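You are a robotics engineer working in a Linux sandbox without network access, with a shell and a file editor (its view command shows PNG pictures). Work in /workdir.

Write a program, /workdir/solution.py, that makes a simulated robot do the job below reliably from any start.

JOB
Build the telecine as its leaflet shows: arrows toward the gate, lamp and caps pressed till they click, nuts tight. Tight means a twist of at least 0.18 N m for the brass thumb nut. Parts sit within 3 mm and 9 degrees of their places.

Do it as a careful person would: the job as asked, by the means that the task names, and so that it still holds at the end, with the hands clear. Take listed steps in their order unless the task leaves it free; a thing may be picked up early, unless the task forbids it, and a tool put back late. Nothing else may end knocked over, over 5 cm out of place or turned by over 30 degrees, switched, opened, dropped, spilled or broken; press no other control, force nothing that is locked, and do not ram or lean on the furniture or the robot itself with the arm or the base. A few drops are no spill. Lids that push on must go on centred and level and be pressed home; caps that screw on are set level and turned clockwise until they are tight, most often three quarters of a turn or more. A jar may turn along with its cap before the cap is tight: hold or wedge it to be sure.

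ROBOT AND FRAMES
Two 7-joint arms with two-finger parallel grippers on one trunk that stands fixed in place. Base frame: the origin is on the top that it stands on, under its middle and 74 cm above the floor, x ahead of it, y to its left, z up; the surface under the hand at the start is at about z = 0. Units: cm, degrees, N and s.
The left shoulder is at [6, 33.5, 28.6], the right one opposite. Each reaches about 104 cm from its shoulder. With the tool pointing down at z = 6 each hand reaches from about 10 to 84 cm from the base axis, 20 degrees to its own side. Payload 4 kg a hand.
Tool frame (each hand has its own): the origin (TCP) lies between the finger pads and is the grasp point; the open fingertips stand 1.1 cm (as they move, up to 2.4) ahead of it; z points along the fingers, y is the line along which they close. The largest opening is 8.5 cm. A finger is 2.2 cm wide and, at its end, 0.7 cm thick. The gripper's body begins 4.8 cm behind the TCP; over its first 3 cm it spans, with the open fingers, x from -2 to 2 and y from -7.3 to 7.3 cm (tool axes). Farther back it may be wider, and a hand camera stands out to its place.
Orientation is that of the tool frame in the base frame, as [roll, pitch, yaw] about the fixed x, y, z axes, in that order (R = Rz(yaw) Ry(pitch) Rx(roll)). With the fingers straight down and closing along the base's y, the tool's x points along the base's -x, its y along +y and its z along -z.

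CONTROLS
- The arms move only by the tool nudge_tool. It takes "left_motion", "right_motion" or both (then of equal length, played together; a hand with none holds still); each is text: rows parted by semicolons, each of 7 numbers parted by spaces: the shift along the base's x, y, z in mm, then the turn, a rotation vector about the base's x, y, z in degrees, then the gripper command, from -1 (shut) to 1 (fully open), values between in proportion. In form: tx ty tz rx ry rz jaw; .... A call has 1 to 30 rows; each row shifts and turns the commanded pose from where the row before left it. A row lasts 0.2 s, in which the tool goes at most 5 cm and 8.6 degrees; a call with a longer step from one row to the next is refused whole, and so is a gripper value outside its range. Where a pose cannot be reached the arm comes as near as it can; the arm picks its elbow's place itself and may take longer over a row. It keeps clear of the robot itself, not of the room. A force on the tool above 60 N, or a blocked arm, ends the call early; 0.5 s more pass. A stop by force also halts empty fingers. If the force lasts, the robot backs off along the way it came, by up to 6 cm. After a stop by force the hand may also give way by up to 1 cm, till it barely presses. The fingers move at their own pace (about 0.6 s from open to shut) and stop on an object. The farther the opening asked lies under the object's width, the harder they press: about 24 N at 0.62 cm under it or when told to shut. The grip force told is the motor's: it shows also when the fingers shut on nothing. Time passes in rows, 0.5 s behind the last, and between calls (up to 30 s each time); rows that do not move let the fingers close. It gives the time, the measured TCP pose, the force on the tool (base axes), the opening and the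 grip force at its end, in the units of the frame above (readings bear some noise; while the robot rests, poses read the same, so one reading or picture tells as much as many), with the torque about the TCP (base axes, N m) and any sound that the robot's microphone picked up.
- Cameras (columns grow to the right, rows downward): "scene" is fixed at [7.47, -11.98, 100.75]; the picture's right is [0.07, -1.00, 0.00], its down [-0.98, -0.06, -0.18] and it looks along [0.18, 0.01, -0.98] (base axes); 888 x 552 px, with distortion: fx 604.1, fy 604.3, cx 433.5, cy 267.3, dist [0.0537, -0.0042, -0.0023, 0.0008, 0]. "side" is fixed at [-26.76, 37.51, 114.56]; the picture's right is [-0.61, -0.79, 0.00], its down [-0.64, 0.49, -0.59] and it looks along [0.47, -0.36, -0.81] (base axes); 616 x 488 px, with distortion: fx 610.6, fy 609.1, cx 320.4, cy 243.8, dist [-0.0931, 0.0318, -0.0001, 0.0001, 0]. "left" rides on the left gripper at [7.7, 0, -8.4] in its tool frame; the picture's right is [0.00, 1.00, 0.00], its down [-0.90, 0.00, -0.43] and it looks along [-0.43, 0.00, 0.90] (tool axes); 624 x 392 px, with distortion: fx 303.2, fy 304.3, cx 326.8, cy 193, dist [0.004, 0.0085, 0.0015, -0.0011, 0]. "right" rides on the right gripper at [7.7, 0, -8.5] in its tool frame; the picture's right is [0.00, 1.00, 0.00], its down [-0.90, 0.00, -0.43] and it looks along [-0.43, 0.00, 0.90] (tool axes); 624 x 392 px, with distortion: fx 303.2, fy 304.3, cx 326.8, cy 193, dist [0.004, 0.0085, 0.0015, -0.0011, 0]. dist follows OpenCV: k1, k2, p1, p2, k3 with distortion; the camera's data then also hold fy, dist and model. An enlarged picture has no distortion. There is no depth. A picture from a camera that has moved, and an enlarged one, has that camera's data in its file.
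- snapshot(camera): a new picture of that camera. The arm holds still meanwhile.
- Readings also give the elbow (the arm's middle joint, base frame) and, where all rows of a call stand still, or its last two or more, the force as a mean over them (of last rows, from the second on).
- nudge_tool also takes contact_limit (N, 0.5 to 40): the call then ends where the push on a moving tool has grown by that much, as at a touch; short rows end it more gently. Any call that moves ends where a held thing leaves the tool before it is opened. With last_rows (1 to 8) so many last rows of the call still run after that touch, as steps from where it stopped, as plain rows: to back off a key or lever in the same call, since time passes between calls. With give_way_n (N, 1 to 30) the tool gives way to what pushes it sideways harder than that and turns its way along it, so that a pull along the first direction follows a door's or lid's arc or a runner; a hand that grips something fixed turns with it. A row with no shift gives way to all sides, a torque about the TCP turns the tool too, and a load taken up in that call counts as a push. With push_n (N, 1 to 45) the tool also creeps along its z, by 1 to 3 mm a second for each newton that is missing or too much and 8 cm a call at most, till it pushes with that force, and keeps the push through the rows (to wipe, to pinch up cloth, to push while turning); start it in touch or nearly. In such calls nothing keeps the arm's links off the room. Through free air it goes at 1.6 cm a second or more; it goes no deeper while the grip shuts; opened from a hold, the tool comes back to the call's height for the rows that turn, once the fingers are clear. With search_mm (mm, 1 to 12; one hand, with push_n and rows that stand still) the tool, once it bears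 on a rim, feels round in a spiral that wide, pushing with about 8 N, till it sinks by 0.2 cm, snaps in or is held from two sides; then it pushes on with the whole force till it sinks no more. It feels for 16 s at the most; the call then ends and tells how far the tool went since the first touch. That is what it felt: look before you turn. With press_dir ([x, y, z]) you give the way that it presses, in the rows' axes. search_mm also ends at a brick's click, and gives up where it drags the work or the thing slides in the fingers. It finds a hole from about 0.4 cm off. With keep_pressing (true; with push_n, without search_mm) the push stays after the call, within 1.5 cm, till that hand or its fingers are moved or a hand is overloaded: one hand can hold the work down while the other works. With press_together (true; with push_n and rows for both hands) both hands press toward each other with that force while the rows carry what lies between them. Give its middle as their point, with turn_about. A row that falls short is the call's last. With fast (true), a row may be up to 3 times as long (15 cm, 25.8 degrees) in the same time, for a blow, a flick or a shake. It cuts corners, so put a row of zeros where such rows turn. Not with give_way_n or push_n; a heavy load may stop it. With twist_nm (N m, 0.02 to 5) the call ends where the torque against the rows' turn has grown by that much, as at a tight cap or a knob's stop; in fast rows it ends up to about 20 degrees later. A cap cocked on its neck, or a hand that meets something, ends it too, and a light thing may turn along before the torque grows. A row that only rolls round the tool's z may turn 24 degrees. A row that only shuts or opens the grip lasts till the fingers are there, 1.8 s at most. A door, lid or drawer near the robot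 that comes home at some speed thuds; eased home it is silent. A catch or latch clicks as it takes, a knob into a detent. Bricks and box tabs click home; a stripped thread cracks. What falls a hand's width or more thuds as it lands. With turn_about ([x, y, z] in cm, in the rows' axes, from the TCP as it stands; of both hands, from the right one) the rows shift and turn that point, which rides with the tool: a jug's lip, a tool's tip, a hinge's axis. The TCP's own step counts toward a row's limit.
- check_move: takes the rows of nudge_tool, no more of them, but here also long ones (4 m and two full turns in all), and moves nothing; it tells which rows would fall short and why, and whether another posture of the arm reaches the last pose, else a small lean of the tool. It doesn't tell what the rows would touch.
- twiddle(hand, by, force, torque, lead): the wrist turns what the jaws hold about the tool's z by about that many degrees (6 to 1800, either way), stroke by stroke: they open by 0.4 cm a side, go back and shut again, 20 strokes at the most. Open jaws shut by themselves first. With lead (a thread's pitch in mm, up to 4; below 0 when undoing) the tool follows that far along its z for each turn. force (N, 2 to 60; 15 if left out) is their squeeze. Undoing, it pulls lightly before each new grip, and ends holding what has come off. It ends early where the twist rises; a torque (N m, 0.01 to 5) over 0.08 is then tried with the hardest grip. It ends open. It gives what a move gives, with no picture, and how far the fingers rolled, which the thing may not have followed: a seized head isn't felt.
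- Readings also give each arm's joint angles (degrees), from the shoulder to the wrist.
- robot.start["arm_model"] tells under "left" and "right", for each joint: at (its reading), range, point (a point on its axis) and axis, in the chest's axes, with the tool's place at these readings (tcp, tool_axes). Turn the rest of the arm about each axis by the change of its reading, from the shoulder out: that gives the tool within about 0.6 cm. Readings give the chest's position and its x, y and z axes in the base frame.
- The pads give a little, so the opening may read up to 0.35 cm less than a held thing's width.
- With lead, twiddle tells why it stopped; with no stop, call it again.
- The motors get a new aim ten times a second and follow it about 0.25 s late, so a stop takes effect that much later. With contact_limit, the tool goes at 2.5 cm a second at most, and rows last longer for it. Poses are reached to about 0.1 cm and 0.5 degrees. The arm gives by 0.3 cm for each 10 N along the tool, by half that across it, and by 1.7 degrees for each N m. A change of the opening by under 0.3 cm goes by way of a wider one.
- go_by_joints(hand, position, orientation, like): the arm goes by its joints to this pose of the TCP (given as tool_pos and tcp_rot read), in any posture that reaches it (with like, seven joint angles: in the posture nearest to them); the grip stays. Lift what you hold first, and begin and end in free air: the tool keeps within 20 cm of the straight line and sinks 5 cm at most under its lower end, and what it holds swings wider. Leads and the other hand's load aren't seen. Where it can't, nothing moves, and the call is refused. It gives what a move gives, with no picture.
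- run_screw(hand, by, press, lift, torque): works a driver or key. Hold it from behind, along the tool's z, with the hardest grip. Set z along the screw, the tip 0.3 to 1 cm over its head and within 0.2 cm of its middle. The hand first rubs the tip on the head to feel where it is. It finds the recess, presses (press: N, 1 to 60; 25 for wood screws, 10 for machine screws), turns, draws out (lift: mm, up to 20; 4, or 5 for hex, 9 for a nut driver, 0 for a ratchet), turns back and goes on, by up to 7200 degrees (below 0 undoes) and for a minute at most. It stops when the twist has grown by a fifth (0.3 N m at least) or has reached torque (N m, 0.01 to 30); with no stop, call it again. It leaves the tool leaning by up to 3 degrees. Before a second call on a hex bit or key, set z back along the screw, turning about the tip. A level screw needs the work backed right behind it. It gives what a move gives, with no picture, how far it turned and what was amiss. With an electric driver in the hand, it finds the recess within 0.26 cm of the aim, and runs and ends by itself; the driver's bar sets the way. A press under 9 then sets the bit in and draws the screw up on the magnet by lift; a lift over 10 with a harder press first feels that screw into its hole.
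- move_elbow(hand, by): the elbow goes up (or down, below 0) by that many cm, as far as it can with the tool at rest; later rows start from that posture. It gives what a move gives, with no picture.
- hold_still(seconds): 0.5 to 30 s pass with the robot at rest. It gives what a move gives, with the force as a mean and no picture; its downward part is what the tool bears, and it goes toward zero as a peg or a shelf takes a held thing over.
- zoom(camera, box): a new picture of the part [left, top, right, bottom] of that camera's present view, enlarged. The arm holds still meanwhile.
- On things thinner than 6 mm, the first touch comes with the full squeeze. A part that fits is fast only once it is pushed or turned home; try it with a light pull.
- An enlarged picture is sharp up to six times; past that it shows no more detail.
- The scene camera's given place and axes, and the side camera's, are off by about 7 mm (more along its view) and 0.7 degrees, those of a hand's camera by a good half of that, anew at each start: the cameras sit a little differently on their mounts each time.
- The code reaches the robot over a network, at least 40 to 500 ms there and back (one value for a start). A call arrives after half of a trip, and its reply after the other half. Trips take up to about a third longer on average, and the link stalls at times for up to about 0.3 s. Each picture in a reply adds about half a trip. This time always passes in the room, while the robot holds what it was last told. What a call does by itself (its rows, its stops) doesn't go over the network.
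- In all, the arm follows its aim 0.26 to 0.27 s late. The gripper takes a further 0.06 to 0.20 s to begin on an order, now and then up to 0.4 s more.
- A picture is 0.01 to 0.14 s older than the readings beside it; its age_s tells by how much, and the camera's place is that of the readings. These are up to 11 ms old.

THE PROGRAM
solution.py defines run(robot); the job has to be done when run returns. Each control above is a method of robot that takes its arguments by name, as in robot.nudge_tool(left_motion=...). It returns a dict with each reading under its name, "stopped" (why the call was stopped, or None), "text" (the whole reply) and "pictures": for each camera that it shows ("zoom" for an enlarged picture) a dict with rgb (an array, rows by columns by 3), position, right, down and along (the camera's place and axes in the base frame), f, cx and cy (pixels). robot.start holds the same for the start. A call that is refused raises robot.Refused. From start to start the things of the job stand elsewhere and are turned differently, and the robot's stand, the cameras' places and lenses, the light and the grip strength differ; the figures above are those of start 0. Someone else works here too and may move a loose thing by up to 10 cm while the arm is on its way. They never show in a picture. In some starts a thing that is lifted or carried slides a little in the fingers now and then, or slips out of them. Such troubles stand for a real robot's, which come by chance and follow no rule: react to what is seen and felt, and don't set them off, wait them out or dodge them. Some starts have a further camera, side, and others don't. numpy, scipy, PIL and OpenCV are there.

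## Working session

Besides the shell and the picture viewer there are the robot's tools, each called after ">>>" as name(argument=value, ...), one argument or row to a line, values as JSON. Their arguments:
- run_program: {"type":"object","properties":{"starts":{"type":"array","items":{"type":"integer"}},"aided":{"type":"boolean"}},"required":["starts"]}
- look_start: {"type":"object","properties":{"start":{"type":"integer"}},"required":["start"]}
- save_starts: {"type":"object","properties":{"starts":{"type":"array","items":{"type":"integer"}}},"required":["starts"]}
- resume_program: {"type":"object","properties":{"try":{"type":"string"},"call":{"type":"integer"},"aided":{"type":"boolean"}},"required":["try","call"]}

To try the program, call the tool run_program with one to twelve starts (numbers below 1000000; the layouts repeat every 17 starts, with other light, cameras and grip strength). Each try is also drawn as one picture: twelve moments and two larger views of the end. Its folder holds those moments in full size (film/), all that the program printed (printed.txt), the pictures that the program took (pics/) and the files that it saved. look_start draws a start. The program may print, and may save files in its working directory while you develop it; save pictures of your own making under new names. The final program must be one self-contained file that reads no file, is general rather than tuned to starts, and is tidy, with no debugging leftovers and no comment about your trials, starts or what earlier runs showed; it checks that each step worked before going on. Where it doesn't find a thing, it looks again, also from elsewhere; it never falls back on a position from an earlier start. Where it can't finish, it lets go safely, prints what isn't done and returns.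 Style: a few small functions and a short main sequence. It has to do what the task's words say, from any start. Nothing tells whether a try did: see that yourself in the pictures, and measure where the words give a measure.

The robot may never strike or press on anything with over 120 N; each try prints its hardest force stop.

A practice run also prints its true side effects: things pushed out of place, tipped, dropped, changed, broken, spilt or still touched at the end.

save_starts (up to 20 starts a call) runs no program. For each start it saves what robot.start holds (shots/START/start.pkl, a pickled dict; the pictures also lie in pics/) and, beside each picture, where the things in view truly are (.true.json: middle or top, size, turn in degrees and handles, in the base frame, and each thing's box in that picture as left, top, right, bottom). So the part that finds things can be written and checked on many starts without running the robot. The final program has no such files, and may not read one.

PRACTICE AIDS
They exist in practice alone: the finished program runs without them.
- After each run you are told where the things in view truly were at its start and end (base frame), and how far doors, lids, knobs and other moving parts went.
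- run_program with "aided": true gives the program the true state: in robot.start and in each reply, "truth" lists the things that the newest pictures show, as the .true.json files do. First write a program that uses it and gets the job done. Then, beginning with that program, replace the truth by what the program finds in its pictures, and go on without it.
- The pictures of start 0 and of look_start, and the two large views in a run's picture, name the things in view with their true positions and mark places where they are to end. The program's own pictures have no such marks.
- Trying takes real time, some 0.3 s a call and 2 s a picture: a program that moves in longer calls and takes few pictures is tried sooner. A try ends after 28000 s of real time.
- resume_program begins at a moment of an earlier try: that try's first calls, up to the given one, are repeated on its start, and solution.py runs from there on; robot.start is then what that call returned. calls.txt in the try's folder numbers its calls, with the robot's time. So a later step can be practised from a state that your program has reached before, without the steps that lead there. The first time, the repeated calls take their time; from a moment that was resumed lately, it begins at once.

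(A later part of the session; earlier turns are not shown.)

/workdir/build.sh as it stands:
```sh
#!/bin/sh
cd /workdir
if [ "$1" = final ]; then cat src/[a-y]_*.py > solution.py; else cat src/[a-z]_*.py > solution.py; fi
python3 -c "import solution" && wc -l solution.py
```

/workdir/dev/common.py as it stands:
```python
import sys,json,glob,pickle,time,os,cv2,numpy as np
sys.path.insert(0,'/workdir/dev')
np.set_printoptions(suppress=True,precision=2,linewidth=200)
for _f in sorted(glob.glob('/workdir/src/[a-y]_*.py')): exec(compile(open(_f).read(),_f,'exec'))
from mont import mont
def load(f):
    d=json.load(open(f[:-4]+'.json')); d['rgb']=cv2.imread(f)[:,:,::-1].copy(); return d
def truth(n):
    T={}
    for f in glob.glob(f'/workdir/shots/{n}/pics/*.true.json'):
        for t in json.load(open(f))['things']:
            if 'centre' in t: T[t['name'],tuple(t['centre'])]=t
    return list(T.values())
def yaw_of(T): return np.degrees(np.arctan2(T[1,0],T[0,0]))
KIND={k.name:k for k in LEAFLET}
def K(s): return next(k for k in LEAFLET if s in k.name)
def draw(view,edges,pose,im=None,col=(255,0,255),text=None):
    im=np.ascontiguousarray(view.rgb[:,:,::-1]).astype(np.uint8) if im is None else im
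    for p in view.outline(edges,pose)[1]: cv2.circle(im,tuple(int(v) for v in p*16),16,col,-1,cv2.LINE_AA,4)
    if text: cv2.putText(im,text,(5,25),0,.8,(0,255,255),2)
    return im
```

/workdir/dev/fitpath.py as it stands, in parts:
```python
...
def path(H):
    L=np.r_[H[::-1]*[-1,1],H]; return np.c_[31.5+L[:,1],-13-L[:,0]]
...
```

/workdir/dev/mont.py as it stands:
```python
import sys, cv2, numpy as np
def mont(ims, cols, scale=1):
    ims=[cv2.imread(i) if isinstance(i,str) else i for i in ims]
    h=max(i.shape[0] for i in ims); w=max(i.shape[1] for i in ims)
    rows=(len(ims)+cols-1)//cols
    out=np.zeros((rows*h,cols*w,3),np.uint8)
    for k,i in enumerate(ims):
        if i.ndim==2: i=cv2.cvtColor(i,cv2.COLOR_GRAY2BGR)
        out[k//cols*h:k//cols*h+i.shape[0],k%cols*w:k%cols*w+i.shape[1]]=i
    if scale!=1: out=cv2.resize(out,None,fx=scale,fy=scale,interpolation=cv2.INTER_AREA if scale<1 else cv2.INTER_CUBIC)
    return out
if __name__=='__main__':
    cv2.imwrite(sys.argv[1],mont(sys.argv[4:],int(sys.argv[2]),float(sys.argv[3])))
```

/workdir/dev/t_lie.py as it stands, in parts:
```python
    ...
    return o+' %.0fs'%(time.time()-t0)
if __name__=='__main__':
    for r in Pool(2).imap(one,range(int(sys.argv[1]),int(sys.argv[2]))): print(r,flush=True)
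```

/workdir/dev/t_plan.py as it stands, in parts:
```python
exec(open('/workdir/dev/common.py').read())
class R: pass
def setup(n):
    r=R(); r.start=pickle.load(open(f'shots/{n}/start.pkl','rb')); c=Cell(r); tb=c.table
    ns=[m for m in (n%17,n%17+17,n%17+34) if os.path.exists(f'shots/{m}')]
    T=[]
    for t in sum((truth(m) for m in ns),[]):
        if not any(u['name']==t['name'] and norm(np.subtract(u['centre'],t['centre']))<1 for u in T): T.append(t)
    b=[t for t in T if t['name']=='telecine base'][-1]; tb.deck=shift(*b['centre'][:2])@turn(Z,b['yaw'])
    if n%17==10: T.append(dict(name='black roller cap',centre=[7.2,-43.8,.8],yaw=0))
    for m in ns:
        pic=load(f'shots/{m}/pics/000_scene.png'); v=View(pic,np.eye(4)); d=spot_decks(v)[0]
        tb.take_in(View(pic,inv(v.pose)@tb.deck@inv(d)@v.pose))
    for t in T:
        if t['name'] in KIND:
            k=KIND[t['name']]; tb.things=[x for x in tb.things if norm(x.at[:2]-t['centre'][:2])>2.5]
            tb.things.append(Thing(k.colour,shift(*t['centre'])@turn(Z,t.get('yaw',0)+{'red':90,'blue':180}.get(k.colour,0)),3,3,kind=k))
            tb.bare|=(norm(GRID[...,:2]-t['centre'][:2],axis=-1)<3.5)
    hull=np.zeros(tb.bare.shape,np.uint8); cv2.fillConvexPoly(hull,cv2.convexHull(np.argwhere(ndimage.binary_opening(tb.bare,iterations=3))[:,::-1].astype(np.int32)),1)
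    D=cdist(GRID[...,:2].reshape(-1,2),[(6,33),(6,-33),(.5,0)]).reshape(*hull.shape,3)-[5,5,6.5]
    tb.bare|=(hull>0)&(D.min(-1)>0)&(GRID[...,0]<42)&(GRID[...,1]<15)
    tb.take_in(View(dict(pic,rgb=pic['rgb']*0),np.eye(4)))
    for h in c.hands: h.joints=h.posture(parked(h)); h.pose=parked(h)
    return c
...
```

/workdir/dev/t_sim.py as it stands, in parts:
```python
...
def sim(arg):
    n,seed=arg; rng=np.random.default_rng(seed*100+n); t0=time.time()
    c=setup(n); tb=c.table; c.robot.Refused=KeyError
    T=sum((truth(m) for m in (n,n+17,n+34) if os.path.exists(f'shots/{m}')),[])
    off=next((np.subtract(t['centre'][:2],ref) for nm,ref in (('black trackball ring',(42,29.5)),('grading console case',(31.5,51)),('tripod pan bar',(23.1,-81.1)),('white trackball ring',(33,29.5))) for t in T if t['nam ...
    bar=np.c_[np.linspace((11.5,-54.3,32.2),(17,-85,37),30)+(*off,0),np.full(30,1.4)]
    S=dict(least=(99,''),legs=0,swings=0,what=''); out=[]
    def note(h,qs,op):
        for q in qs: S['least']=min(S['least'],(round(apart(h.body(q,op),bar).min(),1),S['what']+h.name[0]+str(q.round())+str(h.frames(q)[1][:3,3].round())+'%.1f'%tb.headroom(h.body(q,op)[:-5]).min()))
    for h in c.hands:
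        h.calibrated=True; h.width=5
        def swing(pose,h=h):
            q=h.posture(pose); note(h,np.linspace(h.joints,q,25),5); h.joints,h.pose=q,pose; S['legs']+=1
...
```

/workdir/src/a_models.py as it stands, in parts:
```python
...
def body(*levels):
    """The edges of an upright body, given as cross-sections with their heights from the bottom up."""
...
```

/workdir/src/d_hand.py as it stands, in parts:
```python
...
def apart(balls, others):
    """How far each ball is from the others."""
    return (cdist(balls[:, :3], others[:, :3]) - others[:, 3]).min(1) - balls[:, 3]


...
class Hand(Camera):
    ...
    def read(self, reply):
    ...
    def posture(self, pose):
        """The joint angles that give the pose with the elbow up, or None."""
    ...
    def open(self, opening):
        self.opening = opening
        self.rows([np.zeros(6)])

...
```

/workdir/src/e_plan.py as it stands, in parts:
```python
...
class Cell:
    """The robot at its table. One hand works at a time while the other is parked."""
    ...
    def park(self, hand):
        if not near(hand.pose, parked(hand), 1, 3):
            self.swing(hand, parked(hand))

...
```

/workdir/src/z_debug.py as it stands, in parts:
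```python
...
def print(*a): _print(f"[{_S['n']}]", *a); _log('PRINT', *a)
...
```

>>> save_starts(
  starts=[500,501,502,503,504,505,506,507,508,509,510,511,512,513,514,515,516,517,518,519],
)

```text
shots/500: start.pkl, pics/000_scene.true.json, pics/000_right.true.json, pics/000_left.true.json, pics/000_side.true.json
shots/501: start.pkl, pics/000_scene.true.json, pics/000_right.true.json, pics/000_left.true.json, pics/000_side.true.json
shots/502: start.pkl, pics/000_scene.true.json, pics/000_right.true.json, pics/000_left.true.json, pics/000_side.true.json
shots/503: start.pkl, pics/000_scene.true.json, pics/000_right.true.json, pics/000_left.true.json, pics/000_side.true.json
shots/504: start.pkl, pics/000_scene.true.json, pics/000_right.true.json, pics/000_left.true.json, pics/000_side.true.json
shots/505: start.pkl, pics/000_scene.true.json, pics/000_right.true.json, pics/000_left.true.json, pics/000_side.true.json
shots/506: start.pkl, pics/000_scene.true.json, pics/000_right.true.json, pics/000_left.true.json, pics/000_side.true.json
shots/507: start.pkl, pics/000_scene.true.json, pics/000_right.true.json, pics/000_left.true.json, pics/000_side.true.json
shots/508: start.pkl, pics/000_scene.true.json, pics/000_right.true.json, pics/000_left.true.json, pics/000_side.true.json
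shots/509: start.pkl, pics/000_scene.true.json, pics/000_right.true.json, pics/000_left.true.json, pics/000_side.true.json
shots/510: start.pkl, pics/000_scene.true.json, pics/000_right.true.json, pics/000_left.true.json, pics/000_side.true.json
shots/511: start.pkl, pics/000_scene.true.json, pics/000_right.true.json, pics/000_left.true.json, pics/000_side.true.json
shots/512: start.pkl, pics/000_scene.true.json, pics/000_right.true.json, pics/000_left.true.json, pics/000_side.true.json
shots/513: start.pkl, pics/000_scene.true.json, pics/000_right.true.json, pics/000_left.true.json, pics/000_side.true.json
shots/514: start.pkl, pics/000_scene.true.json, pics/000_right.true.json, pics/000_left.true.json, pics/000_side.true.json
shots/515: start.pkl, pics/000_scene.true.json, pics/000_right.true.json, pics/000_left.true.json, pics/000_side.true.json
shots/516: start.pkl, pics/000_scene.true.json, pics/000_right.true.json, pics/000_left.true.json, pics/000_side.true.json
shots/517: start.pkl, pics/000_scene.true.json, pics/000_right.true.json, pics/000_left.true.json, pics/000_side.true.json
shots/518: start.pkl, pics/000_scene.true.json, pics/000_right.true.json, pics/000_left.true.json, pics/000_side.true.json
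shots/519: start.pkl, pics/000_scene.true.json, pics/000_right.true.json, pics/000_left.true.json, pics/000_side.true.json
```

>>> save_starts(
  starts=[520,521,522,523,524,525,526,527,528,529,530,531,532,533,534,535,536,537,538,539],
)

```text
shots/520: start.pkl, pics/000_scene.true.json, pics/000_right.true.json, pics/000_left.true.json, pics/000_side.true.json
shots/521: start.pkl, pics/000_scene.true.json, pics/000_right.true.json, pics/000_left.true.json, pics/000_side.true.json
shots/522: start.pkl, pics/000_scene.true.json, pics/000_right.true.json, pics/000_left.true.json, pics/000_side.true.json
shots/523: start.pkl, pics/000_scene.true.json, pics/000_right.true.json, pics/000_left.true.json, pics/000_side.true.json
shots/524: start.pkl, pics/000_scene.true.json, pics/000_right.true.json, pics/000_left.true.json, pics/000_side.true.json
shots/525: start.pkl, pics/000_scene.true.json, pics/000_right.true.json, pics/000_left.true.json, pics/000_side.true.json
shots/526: start.pkl, pics/000_scene.true.json, pics/000_right.true.json, pics/000_left.true.json, pics/000_side.true.json
shots/527: start.pkl, pics/000_scene.true.json, pics/000_right.true.json, pics/000_left.true.json, pics/000_side.true.json
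shots/528: start.pkl, pics/000_scene.true.json, pics/000_right.true.json, pics/000_left.true.json, pics/000_side.true.json
shots/529: start.pkl, pics/000_scene.true.json, pics/000_right.true.json, pics/000_left.true.json, pics/000_side.true.json
shots/530: start.pkl, pics/000_scene.true.json, pics/000_right.true.json, pics/000_left.true.json, pics/000_side.true.json
shots/531: start.pkl, pics/000_scene.true.json, pics/000_right.true.json, pics/000_left.true.json, pics/000_side.true.json
shots/532: start.pkl, pics/000_scene.true.json, pics/000_right.true.json, pics/000_left.true.json, pics/000_side.true.json
shots/533: start.pkl, pics/000_scene.true.json, pics/000_right.true.json, pics/000_left.true.json, pics/000_side.true.json
shots/534: start.pkl, pics/000_scene.true.json, pics/000_right.true.json, pics/000_left.true.json, pics/000_side.true.json
shots/535: start.pkl, pics/000_scene.true.json, pics/000_right.true.json, pics/000_left.true.json, pics/000_side.true.json
shots/536: start.pkl, pics/000_scene.true.json, pics/000_right.true.json, pics/000_left.true.json, pics/000_side.true.json
shots/537: start.pkl, pics/000_scene.true.json, pics/000_right.true.json, pics/000_left.true.json, pics/000_side.true.json
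shots/538: start.pkl, pics/000_scene.true.json, pics/000_right.true.json, pics/000_left.true.json, pics/000_side.true.json
shots/539: start.pkl, pics/000_scene.true.json, pics/000_right.true.json, pics/000_left.true.json, pics/000_side.true.json
```

```bash
cd /workdir && cat > dev/t_park.py <<'E'
exec(open('/workdir/dev/common.py').read())
from multiprocessing import Pool
class R: Refused=KeyError
def one(n):
    r=R(); r.start=pickle.load(open(f'shots/{n}/start.pkl','rb')); c=Cell(r)
    T=sum((truth(m) for m in (n,n%17,n%17+17) if os.path.exists(f'shots/{m}')),[])
    off=next((np.subtract(t['centre'][:2],ref) for nm,ref in (('black trackball ring',(42,29.5)),('grading console case',(31.5,51)),('tripod pan bar',(23.1,-81.1)),('white trackball ring',(33,29.5))) for t in T if t['name']==nm))
    bar=np.c_[np.linspace((11.5,-54.3,32.2),(17,-85,37),30)+(*off,0),np.full(30,1.4)]
    o=f'{n}:'
    for h in sorted(c.hands,key=lambda h:-h.side*h.pose[1,3]):
        S=dict(bar=99,low=99,legs=0)
        def swing(pose):
            q=h.posture(pose)
            for x in np.linspace(h.joints,q,20):
                b=h.body(x,8.5); S['bar']=min(S['bar'],apart(b,bar).min()); S['low']=min(S['low'],(b[:-5,2]-b[:-5,3]).min())
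            h.joints,h.pose=q,pose; S['legs']+=1
        h.swing=swing; z=h.pose[2,3]
        try: c.park(h); o+=' %s%d bar%.0f dip%.0f'%(h.name[0],S['legs'],S['bar'],z-1.1-S['low'])
        except Setback: o+=' FAIL'
    return o
if __name__=='__main__':
    print(*Pool(2).map(one,sorted(map(int,os.listdir('shots')))),sep=' | ')
E
time python3 dev/t_park.py
```

```text
0: r1 bar17 dip0 l2 bar69 dip0 | 1: r2 bar9 dip0 l1 bar55 dip0 | 2: r1 bar8 dip1 l1 bar65 dip0 | 3: r1 bar12 dip1 l2 bar68 dip0 | 4: r1 bar27 dip-0 l1 bar61 dip-0 | 5: r1 bar4 dip-0 l2 bar74 dip0 | 6: r2 bar12 dip1 l2 bar65 dip0 | 7: l1 bar68 dip1 r1 bar10 dip0 | 8: l1 bar72 dip1 r1 bar12 dip0 | 9: l1 bar69 dip0 r2 bar10 dip0 | 10: r1 bar19 dip-0 l1 bar58 dip-0 | 11: l2 bar72 dip1 r1 bar11 dip0 | 12: r1 bar50 dip-0 l2 bar99 dip0 | 13: l1 bar72 dip1 r2 bar8 dip0 | 14: l2 bar76 dip0 r2 bar15 dip0 | 15: r1 bar10 dip1 l1 bar63 dip0 | 16: r1 bar6 dip1 l1 bar59 dip0 | 17: r1 bar10 dip1 l2 bar66 dip0 | 18: r1 bar6 dip1 l1 bar51 dip0 | 19: r1 bar8 dip1 l1 bar63 dip0 | 20: r1 bar11 dip2 l1 bar64 dip0 | 21: r1 bar24 dip-0 l1 bar64 dip-0 | 22: r1 bar4 dip-0 l2 bar73 dip-0 | 23: l2 bar72 dip2 r2 bar12 dip1 | 24: l1 bar66 dip0 r1 bar12 dip0 | 25: l2 bar72 dip2 r1 bar12 dip-0 | 26: l1 bar72 dip0 r2 bar10 dip0 | 28: l1 bar67 dip-0 r1 bar11 dip0 | 29: r2 bar20 dip-0 l1 bar92 dip1 | 30: l2 bar70 dip1 r1 bar10 dip0 | 31: l2 bar77 dip1 r2 bar13 dip1 | 32: r1 bar13 dip1 l1 bar59 dip0 | 33: r2 bar12 dip-1 l1 bar54 dip0 | 34: r1 bar12 dip1 l1 bar68 dip0 | 35: r2 bar8 dip0 l1 bar58 dip0 | 36: r1 bar10 dip1 l1 bar61 dip0 | 37: r1 bar7 dip1 l2 bar64 dip0 | 173: r1 bar9 dip1 l1 bar59 dip0 | 190: r2 bar11 dip1 l1 bar63 dip0 | 500: l1 bar72 dip1 r1 bar12 dip0 | 501: l1 bar71 dip-0 r1 bar12 dip-0 | 502: l1 bar62 dip0 r1 bar12 dip0 |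 503: r1 bar18 dip-1 l1 bar56 dip-0 | 504: l2 bar72 dip3 r1 bar11 dip0 | 505: r2 bar20 dip-0 l2 bar99 dip-0 | 506: l1 bar72 dip1 r1 bar10 dip0 | 507: l1 bar70 dip1 r1 bar14 dip0 | 508: r2 bar13 dip1 l1 bar63 dip0 | 509: r1 bar6 dip1 l1 bar59 dip0 | 510: r1 bar17 dip0 l1 bar61 dip0 | 511: r2 bar6 dip1 l1 bar58 dip0 | 512: r1 bar19 dip-0 l1 bar61 dip0 | 513: r1 bar11 dip1 l1 bar63 dip0 | 514: r1 bar23 dip-0 l1 bar67 dip0 | 515: r1 bar5 dip-0 l2 bar66 dip-0 | 516: r2 bar12 dip0 l2 bar67 dip0 | 517: l1 bar71 dip1 r2 bar11 dip0 | 518: l1 bar71 dip-0 r1 bar11 dip0 | 519: l1 bar72 dip1 r2 bar10 dip0 | 520: r1 bar18 dip-0 l1 bar55 dip-0 | 521: l1 bar68 dip-0 r1 bar11 dip0 | 522: r2 bar20 dip-0 l2 bar95 dip-0 | 523: l1 bar71 dip0 r1 bar10 dip0 | 524: l2 bar77 dip1 r2 bar15 dip0 | 525: r1 bar13 dip1 l1 bar64 dip0 | 526: r1 bar5 dip1 l1 bar53 dip0 | 527: r1 bar13 dip1 l2 bar66 dip0 | 528: r2 bar8 dip0 l1 bar61 dip0 | 529: r1 bar8 dip1 l2 bar68 dip0 | 530: r1 bar18 dip-1 l1 bar68 dip0 | 531: r1 bar25 dip-0 l1 bar62 dip-0 | 532: r1 bar4 dip-0 l2 bar70 dip-0 | 533: l2 bar64 dip0 r2 bar12 dip0 | 534: l2 bar72 dip2 r2 bar12 dip0 | 535: l1 bar72 dip1 r1 bar12 dip-0 | 536: l1 bar62 dip0 r1 bar12 dip0 | 537: r1 bar17 dip-1 l1 bar55 dip0 | 538: l1 bar72 dip1 r2 bar12 dip0 | 539: r2 bar20 dip-0 l2 bar99 dip0
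real	1m21.649s
user	2m6.348s
sys	0m2.057s
```

```bash
cd /workdir && python3 dev/t_sim.py 0 2>&1 | sed "s/, '.*')//" | cut -c1-150; ./build.sh
```

```text
0 s0 bar ((15.7) swings 39 legs 50 14s 
1 s0 bar ((10.3) swings 42 legs 50 16s >
2 s0 bar ((11.5) swings 39 legs 51 15s 
3 s0 bar ((4.3) swings 45 legs 69 22s >>
4 s0 bar ((6.1) swings 39 legs 47 13s 
5 s0 bar ((5.6) swings 48 legs 53 24s >>>
6 s0 bar ((10.5) swings 42 legs 56 29s >
7 s0 bar ((9.4) swings 39 legs 52 22s 
8 s0 bar ((10.1) swings 42 legs 52 25s >
9 s0 bar ((9.9) swings 39 legs 53 19s 
10 s0 bar ((3.2) swings 42 legs 51 22s >
11 s0 bar ((11.3) swings 39 legs 47 27s 
12 s0 bar ((8.9) swings 39 legs 39 17s 
13 s0 bar ((10.3) swings 39 legs 47 14s 
14 s0 bar ((13.8) swings 39 legs 60 24s 
15 s0 bar ((14.9) swings 39 legs 47 17s 
16 s0 bar ((10.5) swings 39 legs 53 25s 
1527 solution.py
```

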